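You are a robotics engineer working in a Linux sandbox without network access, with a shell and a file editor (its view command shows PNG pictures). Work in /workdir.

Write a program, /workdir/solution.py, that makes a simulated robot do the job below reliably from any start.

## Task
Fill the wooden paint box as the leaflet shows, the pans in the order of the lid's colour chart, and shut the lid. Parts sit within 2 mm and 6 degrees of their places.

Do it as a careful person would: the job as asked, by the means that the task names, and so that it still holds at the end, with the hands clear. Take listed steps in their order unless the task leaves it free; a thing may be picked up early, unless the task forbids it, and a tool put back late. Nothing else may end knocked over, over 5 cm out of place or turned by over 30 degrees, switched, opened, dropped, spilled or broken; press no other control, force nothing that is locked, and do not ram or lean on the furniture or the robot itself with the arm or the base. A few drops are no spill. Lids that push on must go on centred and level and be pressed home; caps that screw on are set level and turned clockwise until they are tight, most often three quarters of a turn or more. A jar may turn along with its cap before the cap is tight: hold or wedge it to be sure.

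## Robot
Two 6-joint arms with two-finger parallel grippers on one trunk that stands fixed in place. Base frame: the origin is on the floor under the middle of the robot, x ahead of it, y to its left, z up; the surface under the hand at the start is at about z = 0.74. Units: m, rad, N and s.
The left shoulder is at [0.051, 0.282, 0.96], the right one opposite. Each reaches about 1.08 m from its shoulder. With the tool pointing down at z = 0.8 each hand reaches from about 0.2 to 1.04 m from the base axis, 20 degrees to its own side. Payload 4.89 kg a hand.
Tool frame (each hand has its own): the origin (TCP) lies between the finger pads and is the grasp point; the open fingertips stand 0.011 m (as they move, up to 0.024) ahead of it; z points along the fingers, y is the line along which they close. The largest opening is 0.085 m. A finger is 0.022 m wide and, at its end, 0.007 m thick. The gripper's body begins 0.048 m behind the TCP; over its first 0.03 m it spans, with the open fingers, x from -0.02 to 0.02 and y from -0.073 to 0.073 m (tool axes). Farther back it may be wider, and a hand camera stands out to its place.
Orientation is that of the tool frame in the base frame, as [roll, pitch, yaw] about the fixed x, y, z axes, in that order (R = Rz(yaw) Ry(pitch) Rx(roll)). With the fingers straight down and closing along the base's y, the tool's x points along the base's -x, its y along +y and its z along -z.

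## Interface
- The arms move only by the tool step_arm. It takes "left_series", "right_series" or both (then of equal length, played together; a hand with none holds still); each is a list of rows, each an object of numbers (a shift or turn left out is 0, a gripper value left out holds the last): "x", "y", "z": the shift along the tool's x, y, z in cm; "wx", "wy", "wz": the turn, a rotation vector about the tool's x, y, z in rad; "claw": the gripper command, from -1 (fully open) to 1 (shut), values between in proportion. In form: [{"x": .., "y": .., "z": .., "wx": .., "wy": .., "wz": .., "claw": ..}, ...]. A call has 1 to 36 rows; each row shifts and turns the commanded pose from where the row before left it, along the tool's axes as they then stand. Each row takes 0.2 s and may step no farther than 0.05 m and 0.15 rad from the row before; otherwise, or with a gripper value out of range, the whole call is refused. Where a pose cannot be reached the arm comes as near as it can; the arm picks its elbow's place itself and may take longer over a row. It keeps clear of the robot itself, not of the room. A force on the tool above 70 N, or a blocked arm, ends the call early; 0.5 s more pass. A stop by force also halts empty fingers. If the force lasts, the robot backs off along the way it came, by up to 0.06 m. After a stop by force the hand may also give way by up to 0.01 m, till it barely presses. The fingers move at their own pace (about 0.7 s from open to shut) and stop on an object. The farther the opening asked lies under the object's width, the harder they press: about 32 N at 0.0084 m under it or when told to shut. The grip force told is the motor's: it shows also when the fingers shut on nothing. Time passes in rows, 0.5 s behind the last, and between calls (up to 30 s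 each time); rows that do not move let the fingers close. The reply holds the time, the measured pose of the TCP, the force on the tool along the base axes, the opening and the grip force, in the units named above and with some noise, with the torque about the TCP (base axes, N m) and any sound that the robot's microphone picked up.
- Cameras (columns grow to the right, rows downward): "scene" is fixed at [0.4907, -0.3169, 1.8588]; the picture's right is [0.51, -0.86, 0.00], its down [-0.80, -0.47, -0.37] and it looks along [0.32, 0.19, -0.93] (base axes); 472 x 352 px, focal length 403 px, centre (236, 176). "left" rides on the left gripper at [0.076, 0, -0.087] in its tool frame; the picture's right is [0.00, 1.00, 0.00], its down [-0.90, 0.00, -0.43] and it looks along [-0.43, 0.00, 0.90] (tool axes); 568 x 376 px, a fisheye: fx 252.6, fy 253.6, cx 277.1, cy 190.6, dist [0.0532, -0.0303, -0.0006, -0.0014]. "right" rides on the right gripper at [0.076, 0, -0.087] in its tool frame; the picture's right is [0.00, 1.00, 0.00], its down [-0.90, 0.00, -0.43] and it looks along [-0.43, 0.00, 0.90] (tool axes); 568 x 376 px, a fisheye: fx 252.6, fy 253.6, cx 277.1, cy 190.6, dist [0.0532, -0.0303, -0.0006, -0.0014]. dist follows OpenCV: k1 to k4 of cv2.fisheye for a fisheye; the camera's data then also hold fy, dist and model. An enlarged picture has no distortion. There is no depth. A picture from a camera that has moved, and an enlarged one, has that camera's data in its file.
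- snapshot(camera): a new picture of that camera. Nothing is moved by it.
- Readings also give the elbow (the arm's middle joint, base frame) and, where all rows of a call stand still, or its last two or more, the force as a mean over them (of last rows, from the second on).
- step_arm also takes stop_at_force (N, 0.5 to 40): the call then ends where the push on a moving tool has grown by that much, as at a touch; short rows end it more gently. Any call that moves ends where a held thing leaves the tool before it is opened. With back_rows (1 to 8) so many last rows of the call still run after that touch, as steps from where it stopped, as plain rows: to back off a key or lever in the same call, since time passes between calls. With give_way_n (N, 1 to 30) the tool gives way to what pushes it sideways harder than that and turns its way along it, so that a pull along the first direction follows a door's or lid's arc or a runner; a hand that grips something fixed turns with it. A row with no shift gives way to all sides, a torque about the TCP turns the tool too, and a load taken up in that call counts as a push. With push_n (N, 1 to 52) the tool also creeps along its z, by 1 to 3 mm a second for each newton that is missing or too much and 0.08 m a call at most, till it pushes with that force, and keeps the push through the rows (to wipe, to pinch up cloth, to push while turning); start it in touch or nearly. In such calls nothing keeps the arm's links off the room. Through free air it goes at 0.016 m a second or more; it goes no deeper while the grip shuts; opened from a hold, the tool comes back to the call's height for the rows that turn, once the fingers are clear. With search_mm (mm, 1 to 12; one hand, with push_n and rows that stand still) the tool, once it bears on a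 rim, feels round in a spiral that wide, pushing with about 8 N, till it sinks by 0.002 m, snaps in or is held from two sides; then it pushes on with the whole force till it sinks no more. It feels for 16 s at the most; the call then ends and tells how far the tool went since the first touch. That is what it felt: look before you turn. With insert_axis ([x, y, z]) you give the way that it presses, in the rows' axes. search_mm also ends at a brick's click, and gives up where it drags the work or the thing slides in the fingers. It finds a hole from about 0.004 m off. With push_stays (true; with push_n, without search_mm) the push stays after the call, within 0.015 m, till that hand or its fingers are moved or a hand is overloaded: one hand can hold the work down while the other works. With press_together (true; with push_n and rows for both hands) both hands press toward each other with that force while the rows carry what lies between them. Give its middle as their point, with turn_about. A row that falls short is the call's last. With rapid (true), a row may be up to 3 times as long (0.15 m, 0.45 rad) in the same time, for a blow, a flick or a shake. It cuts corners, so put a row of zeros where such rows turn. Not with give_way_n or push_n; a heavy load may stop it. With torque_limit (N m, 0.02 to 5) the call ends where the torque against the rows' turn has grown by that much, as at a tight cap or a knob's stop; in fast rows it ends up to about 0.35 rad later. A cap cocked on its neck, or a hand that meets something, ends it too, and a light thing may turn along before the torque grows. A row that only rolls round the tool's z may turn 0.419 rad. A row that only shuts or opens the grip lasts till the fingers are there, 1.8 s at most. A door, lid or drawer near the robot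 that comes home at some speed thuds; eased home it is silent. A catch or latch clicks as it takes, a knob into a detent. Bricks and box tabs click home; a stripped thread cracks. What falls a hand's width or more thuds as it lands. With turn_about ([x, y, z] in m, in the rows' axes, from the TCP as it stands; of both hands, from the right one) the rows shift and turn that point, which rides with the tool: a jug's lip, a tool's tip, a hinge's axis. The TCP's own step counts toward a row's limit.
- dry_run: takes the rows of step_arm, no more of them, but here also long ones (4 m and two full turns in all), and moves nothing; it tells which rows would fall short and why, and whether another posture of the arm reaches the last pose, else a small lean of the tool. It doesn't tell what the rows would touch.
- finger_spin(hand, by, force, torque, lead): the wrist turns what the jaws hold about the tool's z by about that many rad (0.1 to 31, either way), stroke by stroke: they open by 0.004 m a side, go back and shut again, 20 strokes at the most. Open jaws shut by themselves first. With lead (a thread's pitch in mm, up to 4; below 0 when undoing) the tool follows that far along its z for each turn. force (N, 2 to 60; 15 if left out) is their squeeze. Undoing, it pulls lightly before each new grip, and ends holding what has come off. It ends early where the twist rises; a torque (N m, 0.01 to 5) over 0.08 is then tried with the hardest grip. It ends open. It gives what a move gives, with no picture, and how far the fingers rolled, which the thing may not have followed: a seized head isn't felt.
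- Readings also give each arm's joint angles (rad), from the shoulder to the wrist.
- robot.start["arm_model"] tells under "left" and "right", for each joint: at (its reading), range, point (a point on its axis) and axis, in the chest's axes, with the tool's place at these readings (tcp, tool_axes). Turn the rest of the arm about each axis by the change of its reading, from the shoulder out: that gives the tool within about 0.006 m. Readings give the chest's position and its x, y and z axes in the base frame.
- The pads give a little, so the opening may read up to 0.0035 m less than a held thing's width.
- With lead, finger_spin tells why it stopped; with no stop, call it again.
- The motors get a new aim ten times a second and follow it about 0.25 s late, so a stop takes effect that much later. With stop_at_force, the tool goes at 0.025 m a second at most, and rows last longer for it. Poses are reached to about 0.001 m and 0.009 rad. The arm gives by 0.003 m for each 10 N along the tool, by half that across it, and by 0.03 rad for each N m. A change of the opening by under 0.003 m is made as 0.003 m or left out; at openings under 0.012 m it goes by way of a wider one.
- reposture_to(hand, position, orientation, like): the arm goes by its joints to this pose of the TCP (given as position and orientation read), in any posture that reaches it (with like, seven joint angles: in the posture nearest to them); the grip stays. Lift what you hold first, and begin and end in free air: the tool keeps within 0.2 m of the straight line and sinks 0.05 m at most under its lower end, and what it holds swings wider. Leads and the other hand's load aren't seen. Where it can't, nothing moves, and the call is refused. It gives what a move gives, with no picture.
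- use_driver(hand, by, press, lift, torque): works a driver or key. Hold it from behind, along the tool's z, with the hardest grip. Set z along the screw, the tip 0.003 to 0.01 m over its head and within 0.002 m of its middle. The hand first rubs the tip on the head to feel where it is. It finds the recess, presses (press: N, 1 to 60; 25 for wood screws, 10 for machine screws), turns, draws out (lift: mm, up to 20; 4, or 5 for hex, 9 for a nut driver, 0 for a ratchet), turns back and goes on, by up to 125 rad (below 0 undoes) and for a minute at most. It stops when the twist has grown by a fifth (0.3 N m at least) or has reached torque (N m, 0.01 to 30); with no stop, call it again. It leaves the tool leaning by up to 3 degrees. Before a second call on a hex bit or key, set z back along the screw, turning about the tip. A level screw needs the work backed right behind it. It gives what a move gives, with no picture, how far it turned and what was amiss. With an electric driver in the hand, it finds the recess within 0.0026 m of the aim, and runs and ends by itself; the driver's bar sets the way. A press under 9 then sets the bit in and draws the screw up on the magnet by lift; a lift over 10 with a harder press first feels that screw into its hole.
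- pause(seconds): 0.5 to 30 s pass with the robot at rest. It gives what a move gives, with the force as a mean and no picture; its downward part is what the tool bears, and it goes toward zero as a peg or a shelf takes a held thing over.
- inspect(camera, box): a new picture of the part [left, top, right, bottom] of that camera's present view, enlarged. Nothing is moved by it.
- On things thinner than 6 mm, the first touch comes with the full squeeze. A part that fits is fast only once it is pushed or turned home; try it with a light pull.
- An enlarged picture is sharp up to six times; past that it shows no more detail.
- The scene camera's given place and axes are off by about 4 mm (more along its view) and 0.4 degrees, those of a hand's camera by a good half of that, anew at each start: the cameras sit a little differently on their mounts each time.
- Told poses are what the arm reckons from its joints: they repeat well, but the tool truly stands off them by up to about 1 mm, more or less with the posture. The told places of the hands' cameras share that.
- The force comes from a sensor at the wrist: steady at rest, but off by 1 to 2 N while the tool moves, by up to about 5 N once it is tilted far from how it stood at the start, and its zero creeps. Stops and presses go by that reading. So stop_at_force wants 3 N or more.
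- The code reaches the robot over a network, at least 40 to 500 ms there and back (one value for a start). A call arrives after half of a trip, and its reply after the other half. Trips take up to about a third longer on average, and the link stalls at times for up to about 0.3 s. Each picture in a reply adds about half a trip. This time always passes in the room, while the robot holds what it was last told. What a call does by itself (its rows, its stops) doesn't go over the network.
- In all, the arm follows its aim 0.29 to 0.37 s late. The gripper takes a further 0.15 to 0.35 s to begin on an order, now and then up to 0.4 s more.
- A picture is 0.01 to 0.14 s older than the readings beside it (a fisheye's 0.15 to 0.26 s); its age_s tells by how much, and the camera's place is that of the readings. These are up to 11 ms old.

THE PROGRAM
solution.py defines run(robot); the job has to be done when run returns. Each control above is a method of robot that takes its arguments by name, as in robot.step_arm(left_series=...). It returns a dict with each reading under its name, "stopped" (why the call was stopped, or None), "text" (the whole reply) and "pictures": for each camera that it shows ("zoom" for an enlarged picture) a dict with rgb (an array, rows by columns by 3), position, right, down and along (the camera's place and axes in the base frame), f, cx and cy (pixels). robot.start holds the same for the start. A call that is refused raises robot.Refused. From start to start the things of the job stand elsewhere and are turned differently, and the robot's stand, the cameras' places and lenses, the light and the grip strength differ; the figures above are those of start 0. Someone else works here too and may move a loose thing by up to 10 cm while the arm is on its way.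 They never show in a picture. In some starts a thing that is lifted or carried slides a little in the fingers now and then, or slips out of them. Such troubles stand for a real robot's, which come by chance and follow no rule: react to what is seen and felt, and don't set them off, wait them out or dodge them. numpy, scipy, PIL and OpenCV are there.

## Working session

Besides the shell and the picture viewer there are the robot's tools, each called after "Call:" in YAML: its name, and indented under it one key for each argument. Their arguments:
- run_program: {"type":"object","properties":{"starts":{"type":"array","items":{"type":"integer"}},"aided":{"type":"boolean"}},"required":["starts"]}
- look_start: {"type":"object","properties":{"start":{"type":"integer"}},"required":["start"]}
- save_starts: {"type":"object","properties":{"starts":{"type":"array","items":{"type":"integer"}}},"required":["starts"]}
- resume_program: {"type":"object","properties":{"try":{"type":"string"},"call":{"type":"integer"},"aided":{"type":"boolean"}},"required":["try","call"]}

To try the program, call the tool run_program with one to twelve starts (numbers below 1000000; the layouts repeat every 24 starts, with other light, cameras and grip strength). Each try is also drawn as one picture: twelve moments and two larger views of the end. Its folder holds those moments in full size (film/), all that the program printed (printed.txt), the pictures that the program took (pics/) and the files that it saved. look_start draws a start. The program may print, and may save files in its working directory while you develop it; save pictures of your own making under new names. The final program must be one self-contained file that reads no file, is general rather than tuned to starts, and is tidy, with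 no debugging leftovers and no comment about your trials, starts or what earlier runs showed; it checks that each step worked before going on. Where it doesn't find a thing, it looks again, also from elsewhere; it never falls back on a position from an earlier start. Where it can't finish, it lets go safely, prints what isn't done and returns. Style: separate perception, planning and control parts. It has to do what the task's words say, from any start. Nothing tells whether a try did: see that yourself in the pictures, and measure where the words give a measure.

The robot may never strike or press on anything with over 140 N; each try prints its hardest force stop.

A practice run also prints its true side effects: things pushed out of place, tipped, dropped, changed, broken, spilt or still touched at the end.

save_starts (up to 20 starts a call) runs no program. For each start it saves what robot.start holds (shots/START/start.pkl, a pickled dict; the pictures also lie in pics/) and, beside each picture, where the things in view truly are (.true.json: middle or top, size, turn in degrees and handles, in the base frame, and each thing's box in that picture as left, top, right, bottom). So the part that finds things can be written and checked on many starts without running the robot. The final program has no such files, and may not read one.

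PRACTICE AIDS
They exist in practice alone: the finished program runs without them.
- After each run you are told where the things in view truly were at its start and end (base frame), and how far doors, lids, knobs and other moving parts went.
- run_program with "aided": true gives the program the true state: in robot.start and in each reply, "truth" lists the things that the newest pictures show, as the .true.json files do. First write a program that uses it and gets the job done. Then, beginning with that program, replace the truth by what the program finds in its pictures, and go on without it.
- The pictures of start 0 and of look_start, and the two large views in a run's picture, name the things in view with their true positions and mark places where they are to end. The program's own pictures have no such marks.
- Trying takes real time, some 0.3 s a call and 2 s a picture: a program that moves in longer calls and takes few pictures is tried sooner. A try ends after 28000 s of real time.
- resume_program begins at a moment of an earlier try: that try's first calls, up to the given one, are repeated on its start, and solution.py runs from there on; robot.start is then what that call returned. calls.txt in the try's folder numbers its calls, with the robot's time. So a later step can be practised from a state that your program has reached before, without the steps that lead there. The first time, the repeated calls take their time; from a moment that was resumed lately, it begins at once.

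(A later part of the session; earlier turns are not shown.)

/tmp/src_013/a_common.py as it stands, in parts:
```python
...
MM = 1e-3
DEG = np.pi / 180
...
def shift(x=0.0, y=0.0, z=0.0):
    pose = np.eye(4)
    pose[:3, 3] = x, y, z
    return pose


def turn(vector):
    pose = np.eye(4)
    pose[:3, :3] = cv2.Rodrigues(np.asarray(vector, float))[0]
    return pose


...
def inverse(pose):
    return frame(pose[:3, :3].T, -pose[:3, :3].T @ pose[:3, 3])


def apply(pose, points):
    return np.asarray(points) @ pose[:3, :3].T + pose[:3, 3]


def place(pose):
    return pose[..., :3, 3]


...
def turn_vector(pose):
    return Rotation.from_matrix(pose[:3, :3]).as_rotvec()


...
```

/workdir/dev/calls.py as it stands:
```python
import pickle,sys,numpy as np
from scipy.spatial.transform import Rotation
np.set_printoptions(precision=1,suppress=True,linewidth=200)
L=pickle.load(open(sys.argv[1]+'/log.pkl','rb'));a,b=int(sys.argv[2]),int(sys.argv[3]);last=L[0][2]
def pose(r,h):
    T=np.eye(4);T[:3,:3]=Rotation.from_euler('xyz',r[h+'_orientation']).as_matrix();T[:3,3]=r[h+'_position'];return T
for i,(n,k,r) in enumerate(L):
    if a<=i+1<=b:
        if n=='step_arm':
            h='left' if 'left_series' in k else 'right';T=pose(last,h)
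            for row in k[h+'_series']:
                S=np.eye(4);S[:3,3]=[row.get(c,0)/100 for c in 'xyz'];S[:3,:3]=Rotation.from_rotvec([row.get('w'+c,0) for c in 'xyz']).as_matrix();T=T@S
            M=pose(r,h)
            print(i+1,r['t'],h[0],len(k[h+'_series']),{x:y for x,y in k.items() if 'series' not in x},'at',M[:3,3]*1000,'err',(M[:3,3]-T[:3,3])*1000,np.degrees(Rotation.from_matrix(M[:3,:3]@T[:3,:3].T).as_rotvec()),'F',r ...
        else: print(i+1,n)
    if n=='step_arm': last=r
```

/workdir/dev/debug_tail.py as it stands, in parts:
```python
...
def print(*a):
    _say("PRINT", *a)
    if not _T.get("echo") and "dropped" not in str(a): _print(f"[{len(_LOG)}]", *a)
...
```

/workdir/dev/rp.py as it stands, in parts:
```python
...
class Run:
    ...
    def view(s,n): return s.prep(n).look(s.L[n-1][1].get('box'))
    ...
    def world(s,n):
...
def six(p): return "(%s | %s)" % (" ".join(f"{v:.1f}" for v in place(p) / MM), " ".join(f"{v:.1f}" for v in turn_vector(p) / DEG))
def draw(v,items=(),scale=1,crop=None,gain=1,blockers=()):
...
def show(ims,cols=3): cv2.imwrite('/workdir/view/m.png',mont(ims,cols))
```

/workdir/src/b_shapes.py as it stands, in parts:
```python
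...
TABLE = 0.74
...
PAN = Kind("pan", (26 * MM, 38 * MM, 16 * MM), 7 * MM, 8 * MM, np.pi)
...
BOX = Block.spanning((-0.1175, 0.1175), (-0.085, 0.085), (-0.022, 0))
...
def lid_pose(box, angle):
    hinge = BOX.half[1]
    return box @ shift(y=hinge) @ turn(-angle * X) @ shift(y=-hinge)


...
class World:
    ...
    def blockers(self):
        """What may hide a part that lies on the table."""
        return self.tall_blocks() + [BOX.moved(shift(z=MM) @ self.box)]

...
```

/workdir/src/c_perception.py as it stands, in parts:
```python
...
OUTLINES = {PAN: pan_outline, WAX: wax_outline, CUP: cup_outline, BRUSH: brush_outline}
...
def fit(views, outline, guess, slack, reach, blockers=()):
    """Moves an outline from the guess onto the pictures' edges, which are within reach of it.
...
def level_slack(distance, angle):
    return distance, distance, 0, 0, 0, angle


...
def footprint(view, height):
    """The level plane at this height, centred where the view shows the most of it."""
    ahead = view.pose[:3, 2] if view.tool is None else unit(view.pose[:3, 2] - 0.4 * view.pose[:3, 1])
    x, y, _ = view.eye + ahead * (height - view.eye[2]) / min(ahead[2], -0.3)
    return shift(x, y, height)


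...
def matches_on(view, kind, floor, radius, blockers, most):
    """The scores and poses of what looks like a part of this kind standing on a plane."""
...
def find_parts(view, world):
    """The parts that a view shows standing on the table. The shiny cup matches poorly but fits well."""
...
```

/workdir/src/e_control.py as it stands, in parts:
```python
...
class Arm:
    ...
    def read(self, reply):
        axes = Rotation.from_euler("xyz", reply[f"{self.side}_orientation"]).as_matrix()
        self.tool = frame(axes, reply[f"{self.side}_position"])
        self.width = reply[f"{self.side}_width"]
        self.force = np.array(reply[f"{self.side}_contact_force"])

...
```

Call:
run_program:
  starts: [13,39,41,42,44,21,46,23]

```text
start 13: the program ran to its end; ended at 640 s after 281 calls; force stops 0; side effects: none; picture: runs/018_start13/film.png
truly, at the start (base frame, m): wooden paint box middle [0.715, -0.064, 0.751], turned -21.0 degrees; large green pan middle [0.67, 0.274, 0.748], turned -131.0 degrees; large red pan middle [0.733, 0.243, 0.748], turned 69.0 degrees; large blue pan middle [0.732, 0.126, 0.748], turned -40.0 degrees; large yellow pan middle [0.949, 0.044, 0.748], turned 156.0 degrees; large black pan middle [0.546, 0.138, 0.748], turned 162.0 degrees; large pink pan middle [0.821, 0.183, 0.748], turned -122.0 degrees; large brown pan middle [0.895, -0.306, 0.748], turned 90.0 degrees; large teal pan middle [0.472, -0.189, 0.748], turned -177.0 degrees; large orange pan middle [0.777, -0.24, 0.748], turned 71.0 degrees; large purple pan middle [0.753, -0.406, 0.748], turned -74.0 degrees; steel water cup middle [0.679, -0.387, 0.751], turned 45.0 degrees; white wax block middle [0.812, 0.28, 0.747], turned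 40.0 degrees; travel brush middle [0.837, -0.33, 0.747], turned 162.0 degrees; paint box lid middle [0.767, 0.071, 0.824], turned to 125.0 degrees (shut 0.0, open 125.0)
truly, at the end (base frame, m): wooden paint box middle [0.713, -0.065, 0.751], turned -21.0 degrees; large green pan middle [0.68, -0.067, 0.763], turned 159.0 degrees; large black pan middle [0.738, -0.089, 0.763], turned 159.0 degrees; large brown pan middle [0.709, -0.078, 0.763], turned 159.0 degrees; large purple pan middle [0.76, -0.031, 0.763], turned -21.0 degrees; steel water cup middle [0.808, -0.052, 0.761], turned 114.0 degrees; white wax block middle [0.786, -0.107, 0.764], turned -22.0 degrees; travel brush middle [0.691, -0.122, 0.765], turned -135.0 degrees
truly, parts that move: paint box lid turns from 0 (shut) to 125 (open) degrees: 125 at the start, -0 to 125 on the way, -0 at the end
[52] Trying again: the lid doesn't give way.
[146] Trying again: the fingers didn't get the blue pan.
[149] Trying again: the blue pan isn't where it was.
[282] The box is filled and shut.
cpu 53s sim 640s calls 282

start 39: the program ran to its end; ended at 1107 s after 373 calls; force stops 0; side effects: none; picture: runs/018_start39/film.png
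truly, at the start (base frame, m): wooden paint box middle [0.699, -0.112, 0.751], turned 13.0 degrees; large green pan middle [0.986, -0.008, 0.748], turned 137.0 degrees; large red pan middle [0.909, -0.085, 0.748], turned -54.0 degrees; large blue pan middle [0.909, 0.09, 0.748], turned 86.0 degrees; large yellow pan middle [0.604, 0.156, 0.748], turned 103.0 degrees; large black pan middle [0.75, 0.041, 0.748], turned -40.0 degrees; large pink pan middle [0.781, 0.139, 0.748], turned -49.0 degrees; large brown pan middle [0.793, -0.411, 0.748], turned -20.0 degrees; large teal pan middle [0.88, -0.574, 0.748], turned -109.0 degrees; large orange pan middle [0.601, -0.428, 0.748], turned -94.0 degrees; large purple pan middle [0.854, -0.287, 0.748], turned -116.0 degrees; steel water cup middle [0.76, -0.304, 0.751], turned 171.0 degrees; white wax block middle [0.594, 0.076, 0.747], turned -51.0 degrees; travel brush middle [0.843, -0.416, 0.747], turned 152.0 degrees; paint box lid middle [0.667, 0.029, 0.824], turned to 125.0 degrees (shut 0.0, open 125.0)
truly, at the end (base frame, m): wooden paint box middle [0.699, -0.112, 0.751], turned 13.0 degrees; large green pan middle [0.673, -0.132, 0.763], turned -167.0 degrees; large red pan middle [0.659, -0.072, 0.763], turned 13.0 degrees; large blue pan middle [0.612, -0.146, 0.763], turned -167.0 degrees; large yellow pan middle [0.598, -0.085, 0.763], turned -167.0 degrees; large black pan middle [0.733, -0.119, 0.763], turned 13.0 degrees; large pink pan middle [0.689, -0.065, 0.763], turned -168.0 degrees; large brown pan middle [0.703, -0.125, 0.763], turned 13.0 degrees; large teal pan middle [0.642, -0.139, 0.763], turned 13.0 degrees; large orange pan middle [0.628, -0.078, 0.763], turned 12.0 degrees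; large purple pan middle [0.719, -0.058, 0.763], turned -167.0 degrees; steel water cup middle [0.77, -0.049, 0.761], turned -101.0 degrees; white wax block middle [0.782, -0.107, 0.764], turned 12.0 degrees; travel brush middle [0.712, -0.172, 0.765], turned 103.0 degrees
truly, parts that move: paint box lid turns from 0 (shut) to 125 (open) degrees: 125 at the start, -0 to 125 on the way, -0 at the end
[55] Trying again: the lid doesn't give way.
[91] Trying again: the red pan isn't where it was.
[202] Trying again: the black pan isn't where it was.
[220] Trying again: the black pan isn't where it was.
[236] Trying again: the black pan isn't where it was.
[245] Trying again: the black pan isn't where it was.
[264] Trying again: the black pan isn't where it was.
[306] Trying again: the wax block isn't where it was.
[342] Trying again: a part slipped out of the fingers.
[374] The box is filled and shut.
cpu 403s sim 1107s calls 374

start 41: the program ran to its end; ended at 573 s after 220 calls; force stops 0; side effects: none; picture: runs/018_start41/film.png
truly, at the start (base frame, m): wooden paint box middle [0.872, -0.135, 0.751], turned 15.0 degrees; large green pan middle [0.748, 0.251, 0.748], turned 40.0 degrees; large red pan middle [0.534, 0.004, 0.748], turned -25.0 degrees; large blue pan middle [0.62, 0.119, 0.748], turned 37.0 degrees; large yellow pan middle [0.686, 0.242, 0.748], turned -47.0 degrees; large black pan middle [0.608, 0.042, 0.748], turned 10.0 degrees; large pink pan middle [0.826, 0.19, 0.748], turned -14.0 degrees; large brown pan middle [0.697, 0.027, 0.748], turned -174.0 degrees; large teal pan middle [0.767, -0.359, 0.748], turned -168.0 degrees; large orange pan middle [0.696, -0.371, 0.748], turned -48.0 degrees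; large purple pan middle [0.731, -0.289, 0.748], turned 165.0 degrees; steel water cup middle [0.691, -0.213, 0.751], turned 171.0 degrees; white wax block middle [0.58, -0.134, 0.747], turned -5.0 degrees; travel brush middle [0.826, -0.401, 0.747], turned 143.0 degrees; paint box lid middle [0.835, 0.004, 0.824], turned to 125.0 degrees (shut 0.0, open 125.0); paint box leaflet middle [1.048, -0.508, 0.873], turned -93.0 degrees
truly, at the end (base frame, m): wooden paint box middle [0.871, -0.137, 0.751], turned 15.0 degrees; large green pan middle [0.845, -0.158, 0.763], turned 14.0 degrees; large red pan middle [0.83, -0.098, 0.763], turned 14.0 degrees; large blue pan middle [0.786, -0.174, 0.763], turned 14.0 degrees; large yellow pan middle [0.77, -0.113, 0.763], turned 15.0 degrees; large black pan middle [0.905, -0.142, 0.763], turned 15.0 degrees; large pink pan middle [0.86, -0.09, 0.763], turned 14.0 degrees; large brown pan middle [0.876, -0.15, 0.763], turned -166.0 degrees; large teal pan middle [0.815, -0.166, 0.763], turned -165.0 degrees; large orange pan middle [0.8, -0.105, 0.763], turned 15.0 degrees; large purple pan middle [0.89, -0.082, 0.763], turned -165.0 degrees; steel water cup middle [0.94, -0.071, 0.761], turned -130.0 degrees; white wax block middle [0.955, -0.129, 0.764], turned 15.0 degrees; travel brush middle [0.887, -0.197, 0.765], turned -100.0 degrees
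truly, parts that move: paint box lid turns from 0 (shut) to 125 (open) degrees: 125 at the start, -0 to 125 on the way, -0 at the end
[221] The box is filled and shut.
cpu 43s sim 572s calls 221

start 42: the program ran to its end; ended at 613 s after 276 calls; force stops 0; side effects: none; picture: runs/018_start42/film.png
truly, at the start (base frame, m): wooden paint box middle [0.795, 0.032, 0.751], turned -7.0 degrees; large green pan middle [0.584, 0.076, 0.748], turned -10.0 degrees; large red pan middle [0.761, 0.202, 0.748], turned 129.0 degrees; large blue pan middle [1.004, 0.222, 0.748], turned -40.0 degrees; large yellow pan middle [0.693, 0.28, 0.748], turned -167.0 degrees; large black pan middle [0.92, 0.24, 0.748], turned 49.0 degrees; large pink pan middle [0.761, 0.277, 0.748], turned -140.0 degrees; large brown pan middle [0.613, -0.148, 0.748], turned -155.0 degrees; large teal pan middle [0.588, -0.033, 0.748], turned 139.0 degrees; large orange pan middle [0.725, -0.298, 0.748], turned 102.0 degrees; large purple pan middle [0.627, -0.251, 0.748], turned 169.0 degrees; steel water cup middle [0.887, -0.309, 0.751], turned 78.0 degrees; white wax block middle [0.879, 0.171, 0.747], turned -113.0 degrees; travel brush middle [0.771, -0.166, 0.747], turned 131.0 degrees; paint box lid middle [0.813, 0.176, 0.824], turned to 125.0 degrees (shut 0.0, open 125.0); paint box leaflet middle [1.052, -0.306, 0.873], turned -95.0 degrees
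truly, at the end (base frame, m): wooden paint box middle [0.793, 0.032, 0.751], turned -7.0 degrees; large green pan middle [0.762, 0.021, 0.763], turned -7.0 degrees; large black pan middle [0.823, 0.014, 0.763], turned -8.0 degrees; large brown pan middle [0.792, 0.017, 0.763], turned 173.0 degrees; travel brush middle [0.785, -0.03, 0.765], turned -122.0 degrees
truly, parts that move: paint box lid turns from 0 (shut) to 125 (open) degrees: 125 at the start, -0 to 125 on the way, -0 at the end
[43] Trying again: a part slipped out of the fingers.
[277] The box is filled and shut.
cpu 56s sim 613s calls 277

start 44: the program ran to its end; ended at 481 s after 227 calls; force stops 0; side effects: none; picture: runs/018_start44/film.png
truly, at the start (base frame, m): wooden paint box middle [0.81, -0.02, 0.751], turned -90.0 degrees; large green pan middle [0.654, 0.152, 0.748], turned -115.0 degrees; large red pan middle [0.842, 0.3, 0.748], turned 81.0 degrees; large blue pan middle [0.651, 0.016, 0.748], turned 174.0 degrees; large yellow pan middle [0.766, 0.141, 0.748], turned 173.0 degrees; large black pan middle [0.62, -0.119, 0.748], turned -124.0 degrees; large pink pan middle [0.874, 0.223, 0.748], turned 163.0 degrees; large brown pan middle [0.686, -0.276, 0.748], turned 89.0 degrees; large teal pan middle [0.757, -0.277, 0.748], turned 5.0 degrees; large orange pan middle [0.826, -0.299, 0.748], turned 85.0 degrees; large purple pan middle [0.93, -0.264, 0.748], turned -6.0 degrees; steel water cup middle [0.699, -0.185, 0.751], turned -148.0 degrees; white wax block middle [0.845, 0.155, 0.747], turned -120.0 degrees; travel brush middle [0.877, -0.255, 0.747], turned 158.0 degrees; paint box lid middle [0.954, -0.02, 0.824], turned to 125.0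 degrees (shut 0.0, open 125.0)
truly, at the end (base frame, m): wooden paint box middle [0.804, -0.02, 0.751], turned -92.0 degrees; large green pan middle [0.791, 0.01, 0.763], turned -92.0 degrees; large blue pan middle [0.794, 0.072, 0.763], turned 88.0 degrees; large yellow pan middle [0.856, 0.07, 0.763], turned 88.0 degrees; large black pan middle [0.789, -0.052, 0.763], turned -92.0 degrees; large pink pan middle [0.852, -0.023, 0.763], turned 88.0 degrees; large brown pan middle [0.79, -0.021, 0.763], turned 88.0 degrees; large teal pan middle [0.792, 0.041, 0.763], turned 88.0 degrees; large orange pan middle [0.854, 0.039, 0.763], turned 88.0 degrees; steel water cup middle [0.847, -0.105, 0.761], turned -151.0 degrees; white wax block middle [0.787, -0.103, 0.764], turned 88.0 degrees; travel brush middle [0.742, -0.018, 0.765], turned 154.0 degrees
truly, parts that move: paint box lid turns from 0 (shut) to 125 (open) degrees: 125 at the start, -0 to 125 on the way, -0 at the end
[87] Trying again: the purple pan isn't where it was.
[228] The box is filled and shut.
cpu 41s sim 481s calls 228

start 21: the program ran to its end; ended at 679 s after 256 calls; force stops 0; side effects: none; picture: runs/018_start21/film.png
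truly, at the start (base frame, m): wooden paint box middle [0.811, -0.052, 0.751], turned 87.0 degrees; large green pan middle [0.655, -0.044, 0.748], turned -13.0 degrees; large red pan middle [0.865, 0.175, 0.748], turned 88.0 degrees; large blue pan middle [0.682, 0.083, 0.748], turned 2.0 degrees; large yellow pan middle [0.688, 0.192, 0.748], turned -151.0 degrees; large black pan middle [0.7, 0.283, 0.748], turned -118.0 degrees; large pink pan middle [0.805, 0.215, 0.748], turned -43.0 degrees; large brown pan middle [0.879, -0.231, 0.748], turned -100.0 degrees; large teal pan middle [0.57, -0.344, 0.748], turned -112.0 degrees; large orange pan middle [0.791, -0.464, 0.748], turned 80.0 degrees; large purple pan middle [0.631, -0.314, 0.748], turned 122.0 degrees; steel water cup middle [0.582, -0.164, 0.751], turned 149.0 degrees; white wax block middle [0.571, 0.163, 0.747], turned -128.0 degrees; travel brush middle [0.797, -0.346, 0.747], turned 121.0 degrees; paint box lid middle [0.667, -0.045, 0.824], turned to 125.0 degrees (shut 0.0, open 125.0); paint box leaflet middle [1.037, -0.362, 0.873], turned -89.0 degrees
truly, at the end (base frame, m): wooden paint box middle [0.803, -0.054, 0.751], turned 88.0 degrees; large green pan middle [0.816, -0.084, 0.763], turned 88.0 degrees; large red pan middle [0.754, -0.082, 0.763], turned 88.0 degrees; large blue pan middle [0.814, -0.146, 0.763], turned 88.0 degrees; large yellow pan middle [0.752, -0.145, 0.763], turned -92.0 degrees; large black pan middle [0.817, -0.022, 0.763], turned 89.0 degrees; large pink pan middle [0.755, -0.052, 0.763], turned -92.0 degrees; large brown pan middle [0.817, -0.053, 0.763], turned -92.0 degrees; large teal pan middle [0.815, -0.115, 0.763], turned -92.0 degrees;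 large orange pan middle [0.753, -0.114, 0.763], turned -92.0 degrees; large purple pan middle [0.756, -0.021, 0.763], turned -92.0 degrees; steel water cup middle [0.759, 0.031, 0.761], turned -78.0 degrees; white wax block middle [0.818, 0.029, 0.764], turned -92.0 degrees; travel brush middle [0.865, -0.056, 0.765], turned -26.0 degrees
truly, parts that move: paint box lid turns from 0 (shut) to 125 (open) degrees: 125 at the start, -0 to 125 on the way, -0 at the end
[257] The box is filled and shut.
cpu 57s sim 679s calls 257

start 46: the program ran to its end; ended at 643 s after 279 calls; force stops 0; side effects: none; picture: runs/018_start46/film.png
truly, at the start (base frame, m): wooden paint box middle [0.732, -0.038, 0.751], turned -16.0 degrees; large green pan middle [0.534, -0.133, 0.748], turned 104.0 degrees; large red pan middle [0.702, 0.172, 0.748], turned -35.0 degrees; large blue pan middle [0.916, 0.085, 0.748], turned 40.0 degrees; large yellow pan middle [0.871, 0.238, 0.748], turned -12.0 degrees; large black pan middle [0.8, 0.131, 0.748], turned 96.0 degrees; large pink pan middle [0.98, 0.127, 0.748], turned 61.0 degrees; large brown pan middle [0.764, -0.457, 0.748], turned -75.0 degrees; large teal pan middle [0.591, -0.326, 0.748], turned 50.0 degrees; large orange pan middle [0.635, -0.214, 0.748], turned -142.0 degrees; large purple pan middle [0.908, -0.031, 0.748], turned -57.0 degrees; steel water cup middle [0.721, -0.395, 0.751], turned -166.0 degrees; white wax block middle [0.816, -0.242, 0.747], turned -94.0 degrees; travel brush middle [0.718, -0.265, 0.747], turned 141.0 degrees; paint box lid middle [0.772, 0.101, 0.824], turned to 125.0 degrees (shut 0.0, open 125.0)
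truly, at the end (base frame, m): wooden paint box middle [0.732, -0.04, 0.751], turned -15.0 degrees; large green pan middle [0.7, -0.045, 0.763], turned 165.0 degrees; large black pan middle [0.759, -0.062, 0.763], turned 165.0 degrees; large brown pan middle [0.73, -0.054, 0.763], turned -15.0 degrees; white wax block middle [0.809, -0.075, 0.764], turned 164.0 degrees; travel brush middle [0.716, -0.1, 0.765], turned -130.0 degrees
truly, parts that move: paint box lid turns from 0 (shut) to 125 (open) degrees: 125 at the start, -0 to 125 on the way, -0 at the end
[280] The box is filled and shut.
cpu 53s sim 642s calls 280

start 23: the program ran to its end; ended at 589 s after 241 calls; force stops 0; side effects: none; picture: runs/018_start23/film.png
truly, at the start (base frame, m): wooden paint box middle [0.859, 0.105, 0.751], turned 22.0 degrees; large green pan middle [0.775, -0.131, 0.748], turned 34.0 degrees; large red pan middle [0.666, 0.308, 0.748], turned -156.0 degrees; large blue pan middle [0.918, 0.273, 0.748], turned -94.0 degrees; large yellow pan middle [0.813, 0.311, 0.748], turned 92.0 degrees; large black pan middle [0.563, 0.18, 0.748], turned -16.0 degrees; large pink pan middle [0.592, 0.329, 0.748], turned -140.0 degrees; large brown pan middle [0.693, -0.242, 0.748], turned -30.0 degrees; large teal pan middle [0.715, -0.128, 0.748], turned 81.0 degrees; large orange pan middle [0.826, -0.203, 0.748], turned 166.0 degrees; large purple pan middle [0.577, -0.209, 0.748], turned 152.0 degrees; steel water cup middle [0.778, -0.304, 0.751], turned -68.0 degrees; white wax block middle [0.65, 0.004, 0.747], turned 111.0 degrees; travel brush middle [0.933, -0.211, 0.747], turned 152.0 degrees; paint box lid middle [0.805, 0.239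, 0.824], turned to 125.0 degrees (shut 0.0, open 125.0)
truly, at the end (base frame, m): wooden paint box middle [0.85, 0.1, 0.751], turned 24.0 degrees; large green pan middle [0.828, 0.075, 0.763], turned 24.0 degrees; large black pan middle [0.885, 0.1, 0.763], turned 24.0 degrees; large brown pan middle [0.857, 0.087, 0.763], turned 24.0 degrees; steel water cup middle [0.907, 0.176, 0.761], turned 45.0 degrees; white wax block middle [0.931, 0.121, 0.764], turned -155.0 degrees; travel brush middle [0.875, 0.043, 0.765], turned -91.0 degrees
truly, parts that move: paint box lid turns from 0 (shut) to 125 (open) degrees: 125 at the start, -0 to 125 on the way, -0 at the end
[127] Trying again: the teal pan isn't where it was.
[242] The box is filled and shut.
cpu 72s sim 589s calls 242
```

```bash
cd /workdir && t(){ awk -F'[][ ]' -v a=$2 -v b=$3 '$2>=a && $2<=b' runs/$1/trace.txt | cut -c1-200; echo; }; t 018_start13 30 62; python3 dev/calls.py runs/018_start13 46 53; t 018_start13 140 156; t 018_start39 30 100;  t 018_start39 198 280
```

```text
[30 38s] find_box 714.1,-65.7,762.0@-21.5
[30 38s] read_chart usual
[30 38s] distinct brush 836.6,-331.6,747.0@-81.1 q445; green pan 669.3,272.2,748.0@49.3 q435; teal pan 470.4,-190.7,748.0@2.6 q434; wax block 811.9,279.7,747.0@39.7 q405; purple pan 753.5,-406.7,748.0
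[30 38s] LEAD_LID 125 -> 82
[36 80s] lid_angle 86.4235233178043 sup 0.73 0.26 max 0.79
[38 84s] distinct yellow pan 948.9,43.8,748.0@156.5 q759
[38 84s] PICK yellow pan left tilt 20 w38 o50 fetch
[44 103s] RELEASE off (-0.6 -0.6 -0.1 | 0.0 0.0 0.3) w 38.0 F [ 0.4 -0.2  3.5]
[46 106s] LEAD_LID 86 -> 125
[49 118s] STOP row 5 (left hand): the force on the tool changed by as much
[52 122s] lid_angle 81.35857005250907 sup 0.62 0.63 max 0.81
[52 122s] PRINT Trying again: the lid doesn't give way.
[52 122s] LEAD_LID 81 -> 125
[58 141s] lid_angle 125.81179557488498 sup 0.66 0.75 max 0.88
[60 145s] distinct yellow pan 548.4,-0.5,748.0@157.1 q769
[60 145s] PICK yellow pan left tilt 0 w38 o50 

46 105.7 l 5 {} at [542.4   1.9 798.9] err [-0.1 -0.1  0.9] [0. 0. 0.] F [0.0, 0.2, 0.7] w 0.0468 0.0 
47 113.5 l 17 {} at [794.5  15.  979.2] err [ 0.3 -0.1 -0.5] [-0.1 -0.1 -0.2] F [-1.0, -0.2, 0.2] w 0.034 0.1 
48 115.3 l 5 {} at [792.4  10.  965.5] err [ 0.1 -0.3 -0.1] [0.1 0.1 0.2] F [-1.1, 0.6, 0.8] w 0.0336 0.1 
49 117.5 l 22 {'stop_at_force': 10} at [789.3   0.7 945.9] err [-36.4 -94.5  39.5] [-0.3  0.4  0.1] F [-0.5, -0.6, 3.3] w 0.032 1.7 row 5 (
50 119.8 l 8 {} at [794.8  15.8 987.5] err [-0.4  0.5 -0.6] [ 0.4 -0.5 -0. ] F [-0.9, 0.1, -0.3] w 0.0316 0.1 
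51 pause
52 snapshot
53 126.7 l 4 {} at [789.4   1.7 976.5] err [ 0.3 -0.3 -0.1] [ 0.  -0.1  0.1] F [-0.9, 0.6, 0.5] w 0.0364 0.1 
[141 329s] distinct blue pan 548.4,-0.6,748.0@-129.7 q772
[141 329s] PICK blue pan right tilt 0 w38 o50 
[146 338s] PRINT Trying again: the fingers didn't get the blue pan.
[149 346s] distinct 
[149 346s] PRINT Trying again: the blue pan isn't where it was.
[149 346s] SEARCH blue pan [ 0.548 -0.001  0.748]
[155 359s] find_fallen sup 0.96 0.96 max 0.96 [26. 38. 16.] q0.96 546.0,75.6,748.0@50.0 tilt 0
[155 359s] search 546.0,75.6,748.0@50.0

[30 36s] find_box 700.0,-111.9,762.0@12.8
[30 36s] read_chart usual
[30 36s] distinct brush 845.2,-415.6,747.0@-90.6 q451; purple pan 856.4,-286.5,748.0@63.8 q437; blue pan 911.8,90.0,748.0@85.5 q422; teal pan 882.9,-574.2,748.0@71.3 q418; brown pan 795.8,-410.2,748.0
[30 36s] LEAD_LID 125 -> 82
[36 85s] lid_angle 86.4758900182301 sup 0.82 0.35 max 0.89
[39 94s] distinct black pan 750.9,40.0,748.0@139.7 q774
[39 94s] PICK black pan left tilt 20 w38 o44 fetch
[46 114s] RELEASE off (-0.0 -0.3 -0.4 | 0.1 -0.1 0.1) w 37.8 F [0.3 0.5 2.8]
[48 117s] LEAD_LID 86 -> 125
[52 133s] STOP row 5 (right hand): the force on the tool changed by as muc
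[55 138s] lid_angle 81.67294961431271 sup 0.78 0.33 max 0.92
[55 138s] PRINT Trying again: the lid doesn't give way.
[55 138s] LEAD_LID 82 -> 125
[61 156s] lid_angle 125.15151830458619 sup 0.86 0.28 max 0.99
[64 164s] distinct yellow pan 604.6,155.3,748.0@102.5 q773
[64 164s] PICK yellow pan left tilt 0 w38 o50 
[70 181s] fit_box sup 1.00 1.00 (-0.5 -0.2 0.2 | -0.0 -0.0 -0.2) 699.5,-112.1,762.2@12.6
[70 181s] fit_held sup 0.94 0.93 max 0.94 (-0.1 -0.0 -0.3 | -0.0 0.2 -0.3)
[72 186s] RELEASE off (0.0 -0.1 -0.1 | -0.1 0.2 -0.5) w 37.8 F [0.8 0.3 0.5]
[75 189s] fit_box sup 1.00 1.00 (-0.2 0.1 0.2 | -0.0 -0.0 0.0) 699.3,-112.1,762.2@12.6
[75 189s] fit_seated yellow pan True sup 1.00 (-0.2 -0.0 -0.0 | -0.0 0.0 0.6)
[78 198s] distinct orange pan 602.1,-428.4,748.0@86.3 q770
[78 198s] PICK orange pan right tilt 0 w38 o50 
[84 211s] fit_box sup 0.97 0.97 (0.6 0.7 -0.0 | 0.0 -0.1 0.2) 699.7,-111.2,762.0@12.8
[84 211s] fit_held sup 1.00 1.00 max 1.00 (-0.1 -0.0 -0.6 | 0.0 0.2 0.5)
[86 215s] RELEASE off (0.1 -0.0 -0.6 | 0.3 -0.2 0.8) w 37.8 F [0.  0.1 0.1]
[89 218s] fit_box sup 0.95 0.95 (0.1 -0.2 0.4 | 0.0 -0.1 0.0) 699.8,-111.4,762.4@12.8
[89 218s] fit_seated orange pan True sup 1.00 (-0.2 0.3 0.0 | 0.0 -0.0 -0.4)
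[91 222s] distinct 
[91 222s] PRINT Trying again: the red pan isn't where it was.
[91 222s] SEARCH red pan [ 0.911 -0.084  0.748]
[93 227s] distinct red pan 922.3,-17.0,748.0@129.5 q512; blue pan 909.1,90.8,748.0@85.6 q456; green pan 986.0,-7.6,748.0@137.2 q415; pink pan 781.5,139.3,748.0@130.7 q319; black pan 796.2,118.3,748.0@
[93 227s] search 922.3,-17.0,748.0@129.5
[96 240s] distinct red pan 922.9,-18.8,748.0@129.3 q771
[96 240s] PICK red pan left tilt 15 w38 o50 

[199 452s] fit_box sup 0.87 0.87 (0.2 0.1 -0.1 | 0.0 -0.1 -0.0) 700.0,-111.3,761.9@12.8
[199 452s] fit_seated brown pan True sup 1.00 (-0.0 0.0 0.0 | 0.0 -0.0 0.3)
[202 460s] distinct 
[202 460s] PRINT Trying again: the black pan isn't where it was.
[202 460s] SEARCH black pan [0.796 0.118 0.748]
[204 466s] distinct 
[204 466s] distinct 
[210 483s] find_fallen sup 0.30 0.09 max 0.30 None
[212 515s] distinct wax block 593.7,74.7,747.0@128.7 q182
[212 515s] distinct None 608.2,82.7,770.0@40.9 q1
[218 529s] find_fallen sup 0.34 0.35 max 1.00 [26. 38. 16.] q0.90 594.3,77.2,747.9@-141.0 tilt 10
[218 529s] search 594.3,77.2,747.9@-141.0
[220 564s] distinct 
[220 564s] PRINT Trying again: the black pan isn't where it was.
[220 564s] SEARCH black pan [0.594 0.077 0.748]
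[226 577s] find_fallen sup 0.33 0.30 max 0.84 None
[228 608s] distinct wax block 592.2,74.9,747.0@128.8 q439
[228 608s] distinct None 596.7,79.8,770.0@40.9 q1
[234 618s] find_fallen sup 0.30 0.28 max 1.00 [26. 38. 16.] q0.99 595.7,77.2,756.4@-128.0 tilt 45
[234 618s] search 595.7,77.2,756.4@-128.0
[236 651s] distinct 
[236 651s] PRINT Trying again: the black pan isn't where it was.
[236 651s] SEARCH black pan [0.596 0.077 0.756]
[242 663s] find_fallen sup 0.26 0.23 max 1.00 [26. 38. 16.] q1.00 595.5,73.8,747.5@-142.8 tilt 3
[242 663s] search 595.5,73.8,747.5@-142.8
[245 704s] distinct 
[245 704s] PRINT Trying again: the black pan isn't where it was.
[245 704s] SEARCH black pan [0.595 0.074 0.747]
[251 717s] find_fallen sup 0.28 0.28 max 0.93 [26. 38. 16.] q0.87 595.3,77.1,746.6@-142.8 tilt 10
[251 717s] search 595.3,77.1,746.6@-142.8
[254 756s] distinct pan 597.4,73.6,746.2@-144.0 q323
[254 756s] PICK black pan left tilt 30 w35 o47 fetch
[260 770s] STOP row 12 (left hand): the force on the tool changed by as muc
[260 770s] RELEASE off (-1.0 0.2 -3.2 | 0.3 -0.0 -0.2) w 25.4 F [0.2 1.2 0.3]
[264 778s] distinct 
[264 778s] PRINT Trying again: the black pan isn't where it was.
[264 778s] SEARCH black pan [0.555 0.18  0.748]
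[266 783s] distinct wax block 552.1,182.1,747.0@141.7 q519
[266 783s] distinct None 552.4,182.3,748.0@48.5 q1
[272 796s] find_fallen sup 0.33 0.28 max 0.79 None
[278 839s] find_fallen sup 0.33 0.28 max 0.80 None
[280 873s] distinct 
[280 873s] distinct 
```

View /workdir/runs/018_start39/film.png

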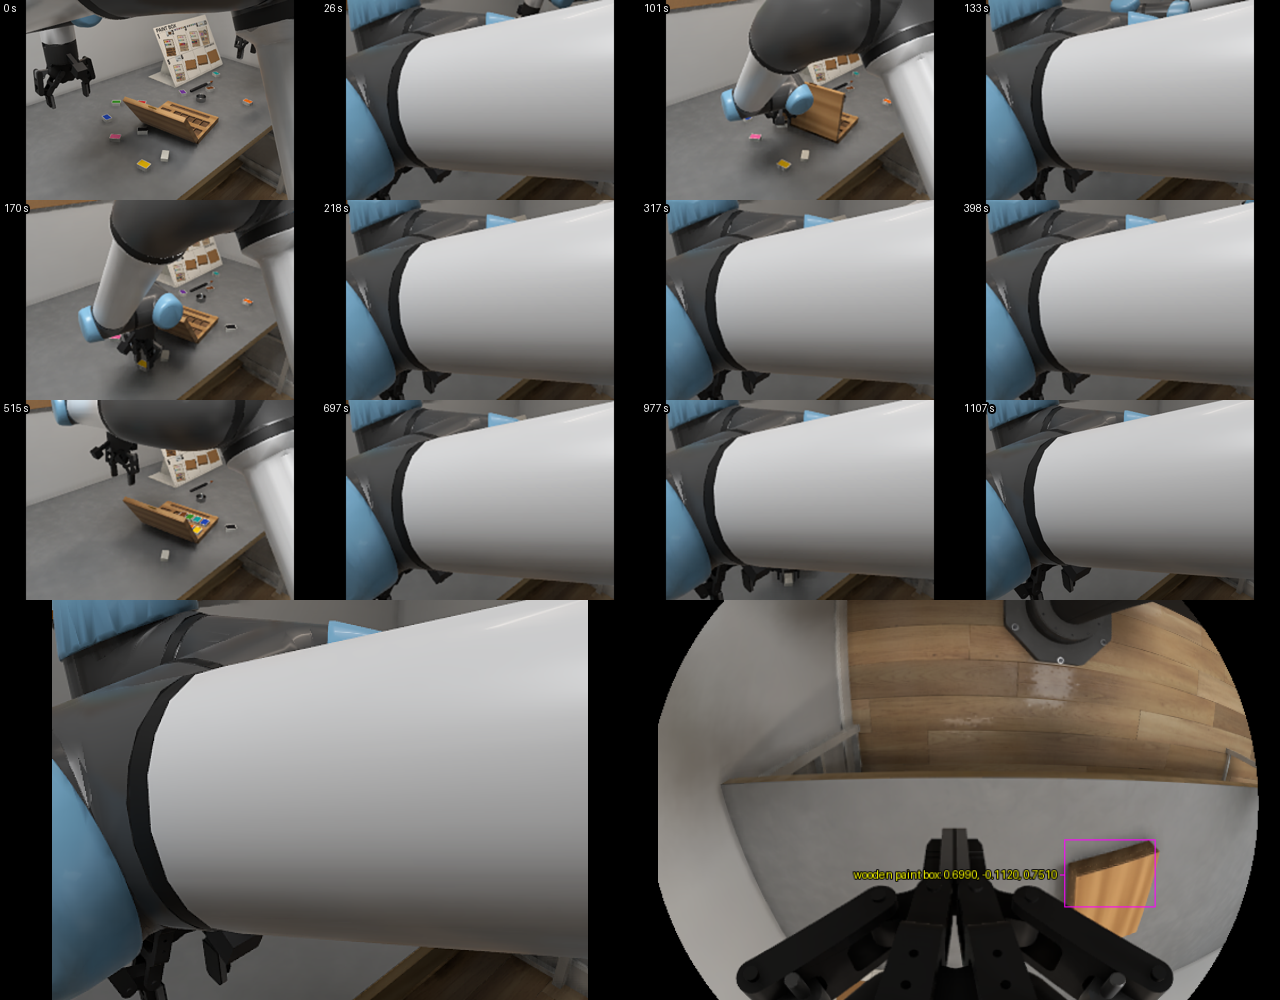

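```bash
cd /workdir && export OMP_NUM_THREADS=1 OPENBLAS_NUM_THREADS=1 && grep "^\[93 " runs/018_start39/trace.txt; grep -h -B1 "lid_angle" runs/01[1-8]*/trace.txt | grep -v "^--" | paste - - | cut -c1-120 | grep -v -- "-> 0"
cat > /tmp/a.py <<'E'
exec(open('/workdir/dev/rp.py').read())
ims=[]
R=Run('018_start39');W=R.world(93);v=R.view(93)
S=[s for s in find_parts(v,W)]
for s in S: print(s.name,six(s.pose),s.quality)
s=[s for s in S if s.name=='black pan'][0]
ims.append(draw(v,[(OUTLINES[PAN],s.pose)],4,(place(s.pose),600,450)))
print([ (round(a,2),place(p).round(3)) for a,p in matches_on(v,PAN,footprint(v,TABLE),.25,W.blockers(),8)])
print(fit([v],pan_outline,s.pose,level_slack(4*MM,8*DEG),2.5*MM,W.blockers())[1:])
for name,n in (('018_start39',36),('018_start13',36)):
    R=Run(name);W=R.world(n);v=R.view(n);hinge = W.box @ shift(y=BOX.half[1])
    for a in (75,80,85,90):
        f=fit([v], lid_outline, hinge @ turn(-a * DEG * X), (MM, MM, 0, 5 * DEG, 0, 0.5 * DEG), 7 * MM)
        print(a,-turn_vector(inverse(hinge) @ f.pose)[0]/DEG,f.support,f.shown)
    for a in (82,86.4):
        ims.append(draw(v,[(lid_outline,hinge@turn(-a*DEG*X))],1.5,(apply(lid_pose(W.box,82*DEG),[0,-.085,0]),600,450)))
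show(ims,3)
E
python3 /tmp/a.py
```

```text
[93 227s] distinct red pan 922.3,-17.0,748.0@129.5 q512; blue pan 909.1,90.8,748.0@85.6 q456; green pan 986.0,-7.6,748.0@137.2 q415; pink pan 781.5,139.3,748.0@130.7 q319; black pan 796.2,118.3,748.0@129.4 q218
[93 227s] search 922.3,-17.0,748.0@129.5
[273 628s] heard: click	[275 631s] lid_angle 0.991401540602456 sup 1.00 1.00 max 1.00
[30 39s] LEAD_LID 125 -> 74	[36 90s] lid_angle 74.19119985395685 sup 0.78 0.72 max 0.84
[50 128s] LEAD_LID 74 -> 125	[57 156s] lid_angle 125.25077414795352 sup 0.64 0.63 max 0.92
[235 534s] heard: click	[237 536s] lid_angle 0.5309673071649547 sup 0.96 0.96 max 0.96
[30 42s] LEAD_LID 125 -> 82	[36 91s] lid_angle 82.03282240239957 sup 0.68 0.38 max 0.85
[54 154s] LEAD_LID 82 -> 125	[60 177s] lid_angle 125.17010477095494 sup 0.77 0.25 max 0.97
[77 240s] LEAD_LID 125 -> 82	[83 267s] lid_angle 81.90841906504136 sup 0.71 0.37 max 0.92
[87 277s] LEAD_LID 82 -> 125	[93 301s] lid_angle 125.20619803133991 sup 0.74 0.27 max 0.97
[34 68s] LEAD_LID 125 -> 82	[40 91s] lid_angle 82.48409090695199 sup 0.74 0.71 max 0.88
[50 116s] LEAD_LID 82 -> 125	[56 138s] lid_angle 125.48868493096462 sup 0.81 0.32 max 1.00
[249 526s] heard: click	[251 528s] lid_angle 1.4942989327244889 sup 0.98 0.98 max 0.98
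[38 94s] LEAD_LID 125 -> 82	[44 121s] lid_angle 81.96517458891007 sup 0.71 0.78 max 0.99
[55 152s] LEAD_LID 82 -> 74	[61 178s] lid_angle 73.4414656740136 sup 0.76 0.74 max 0.95
[72 210s] LEAD_LID 73 -> 125	[78 232s] lid_angle 125.17162625958656 sup 0.71 0.27 max 0.96
[288 661s] heard: click	[290 664s] lid_angle 0.7620054649957534 sup 0.91 0.91 max 0.91
[32 64s] LEAD_LID 125 -> 74	[39 101s] lid_angle 74.46578129304045 sup 0.92 0.91 max 0.92
[50 134s] LEAD_LID 74 -> 125	[57 159s] lid_angle 126.59479779990772 sup 1.00 0.63 max 1.00
[257 576s] heard: click	[259 578s] lid_angle 0.10616783812773718 sup 0.98 1.00 max 1.00
[30 42s] LEAD_LID 125 -> 82	[36 90s] lid_angle 82.19975066559238 sup 0.81 0.37 max 0.81
[46 115s] LEAD_LID 82 -> 125	[52 138s] lid_angle 125.36000013406851 sup 0.81 0.30 max 0.99
[249 587s] heard: click	[251 590s] lid_angle 0.8352481971132021 sup 1.00 1.00 max 1.00
[239 557s] heard: click	[241 559s] lid_angle -0.4377791620980592 sup 0.96 0.96 max 0.96
[241 521s] heard: click	[243 524s] lid_angle 0.9277185790044207 sup 1.00 1.00 max 1.00
[30 42s] LEAD_LID 125 -> 82	[36 88s] lid_angle 82.12279865695129 sup 0.82 0.39 max 0.94
[46 114s] LEAD_LID 82 -> 125	[52 139s] lid_angle 125.69621144553471 sup 0.89 0.34 max 0.97
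[272 632s] heard: click	[274 635s] lid_angle 0.9628436432413581 sup 1.00 1.00 max 1.00
[251 569s] heard: click	[253 572s] lid_angle -0.056306764127542715 sup 0.96 0.96 max 0.97
[48 127s] LEAD_LID 125 -> 82	[54 151s] lid_angle 82.23371138892166 sup 0.76 0.42 max 0.93
[56 156s] LEAD_LID 82 -> 125	[62 177s] lid_angle 125.65084490183467 sup 0.82 0.32 max 1.00
[181 466s] LEAD_LID 125 -> 82	[187 487s] lid_angle 82.15536640685006 sup 0.79 0.38 max 0.79
[187 487s] LEAD_LID 82 -> 125	[193 504s] lid_angle 125.11039480167832 sup 0.95 0.41 max 1.00
[106 308s] LEAD_LID 125 -> 82	[113 349s] lid_angle 82.13813561192578 sup 0.96 0.98 max 0.99
[118 369s] LEAD_LID 82 -> 125	[125 398s] lid_angle 126.4134549095841 sup 0.99 0.67 max 0.99
[72 178s] LEAD_LID 125 -> 82	[79 206s] lid_angle 81.82935314411868 sup 0.76 0.75 max 0.87
[81 211s] LEAD_LID 82 -> 125	[87 233s] lid_angle 124.91625787272463 sup 0.81 0.28 max 1.00
[586 1591s] heard: click	[588 1594s] lid_angle 0.1880932901705871 sup 1.00 1.00 max 1.00
[568 1568s] heard: click	[570 1570s] lid_angle 0.11659615869000632 sup 0.94 0.94 max 0.94
[30 38s] LEAD_LID 125 -> 82	[36 86s] lid_angle 81.57163353288054 sup 0.67 0.67 max 0.83
[56 137s] LEAD_LID 82 -> 125	[62 157s] lid_angle 125.46742464331787 sup 0.68 0.67 max 0.97
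[30 38s] LEAD_LID 125 -> 82	[36 86s] lid_angle 81.58577803087348 sup 0.67 0.67 max 0.84
[56 138s] LEAD_LID 82 -> 125	[62 159s] lid_angle 125.50943630050095 sup 0.65 0.65 max 0.99
[30 38s] LEAD_LID 125 -> 82	[36 80s] lid_angle 86.4235233178043 sup 0.73 0.26 max 0.79
[49 118s] STOP row 5 (left hand): the force on the tool changed by as much	[52 122s] lid_angle 81.35857005250907 sup 0.6
[52 122s] LEAD_LID 81 -> 125	[58 141s] lid_angle 125.81179557488498 sup 0.66 0.75 max 0.88
[276 624s] heard: click	[278 627s] lid_angle -0.31077834078647754 sup 1.00 1.00 max 1.00
[135 328s] LEAD_LID 125 -> 82	[142 359s] lid_angle 82.09148809716231 sup 0.78 0.77 max 0.86
[152 384s] LEAD_LID 82 -> 125	[158 407s] lid_angle 124.94618828973115 sup 0.66 0.32 max 1.00
[251 662s] heard: click	[253 664s] lid_angle -0.3470064486626052 sup 0.92 0.92 max 0.92
[236 574s] heard: click	[238 576s] lid_angle -0.0528700737172158 sup 1.00 1.00 max 1.00
[30 36s] LEAD_LID 125 -> 82	[36 85s] lid_angle 86.4758900182301 sup 0.82 0.35 max 0.89
[52 133s] STOP row 5 (right hand): the force on the tool changed by as muc	[55 138s] lid_angle 81.67294961431271 sup 0.7
[55 138s] LEAD_LID 82 -> 125	[61 156s] lid_angle 125.15151830458619 sup 0.86 0.28 max 0.99
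[368 1093s] heard: click	[370 1095s] lid_angle 0.2986938066801948 sup 0.99 0.99 max 1.00
[215 554s] heard: click	[217 558s] lid_angle 0.23616381089970018 sup 0.99 1.00 max 1.00
[30 37s] LEAD_LID 125 -> 82	[36 84s] lid_angle 82.15658017741897 sup 0.68 0.68 max 0.80
[56 133s] LEAD_LID 82 -> 125	[62 154s] lid_angle 125.41008694193073 sup 0.65 0.65 max 0.99
[271 598s] heard: click	[273 600s] lid_angle -0.06987471711232268 sup 0.95 0.95 max 0.95
[222 466s] heard: click	[224 469s] lid_angle -0.7808574462943151 sup 1.00 1.00 max 1.00
[30 38s] LEAD_LID 125 -> 82	[36 85s] lid_angle 82.00457846207928 sup 0.68 0.68 max 0.86
[46 110s] LEAD_LID 82 -> 125	[52 131s] lid_angle 125.186066814424 sup 0.63 0.64 max 1.00
[274 627s] heard: click	[276 630s] lid_angle 0.21628906496155362 sup 1.00 1.00 max 1.00
red pan (922.3 -17.0 748.0 | -0.0 0.0 129.5) 512.0165866188531
green pan (986.0 -7.6 748.0 | 0.0 0.0 137.2) 415.2483851521134
blue pan (909.1 90.8 748.0 | -0.0 0.0 85.6) 455.82254000647106
pink pan (781.5 139.3 748.0 | -0.0 0.0 130.7) 319.4863301394473
black pan (796.2 118.3 748.0 | -0.0 -0.0 129.4) 218.4540231909449
[(np.float32(0.99), array([ 0.923, -0.017,  0.748])), (np.float32(0.99), array([ 0.986, -0.008,  0.748])), (np.float32(0.99), array([0.91 , 0.091, 0.748])), (np.float32(0.94), array([0.782, 0.139, 0.748])), (np.float32(0.86), array([0.798, 0.118, 0.748])), (np.float32(0.66), array([ 0.93 , -0.019,  0.748])), (np.float32(0.63), array([ 0.922, -0.026,  0.748])), (np.float32(0.63), array([0.904, 0.083, 0.748]))]
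(np.float64(0.7076923076923077), 1.0)
75 78.417645969025 0.5363636363636364 0.8088235294117647
80 82.21732146832181 0.8557692307692307 0.7647058823529411
85 86.48379210563108 0.8877551020408163 0.7205882352941176
90 86.49162273187164 0.8877551020408163 0.7205882352941176
75 76.28217119127737 0.2835820895522388 0.49264705882352944
80 82.25472878502951 0.821917808219178 0.5367647058823529
85 82.33850848067138 0.676056338028169 0.5220588235294118
90 86.4237860402053 0.7878787878787878 0.4852941176470588
```

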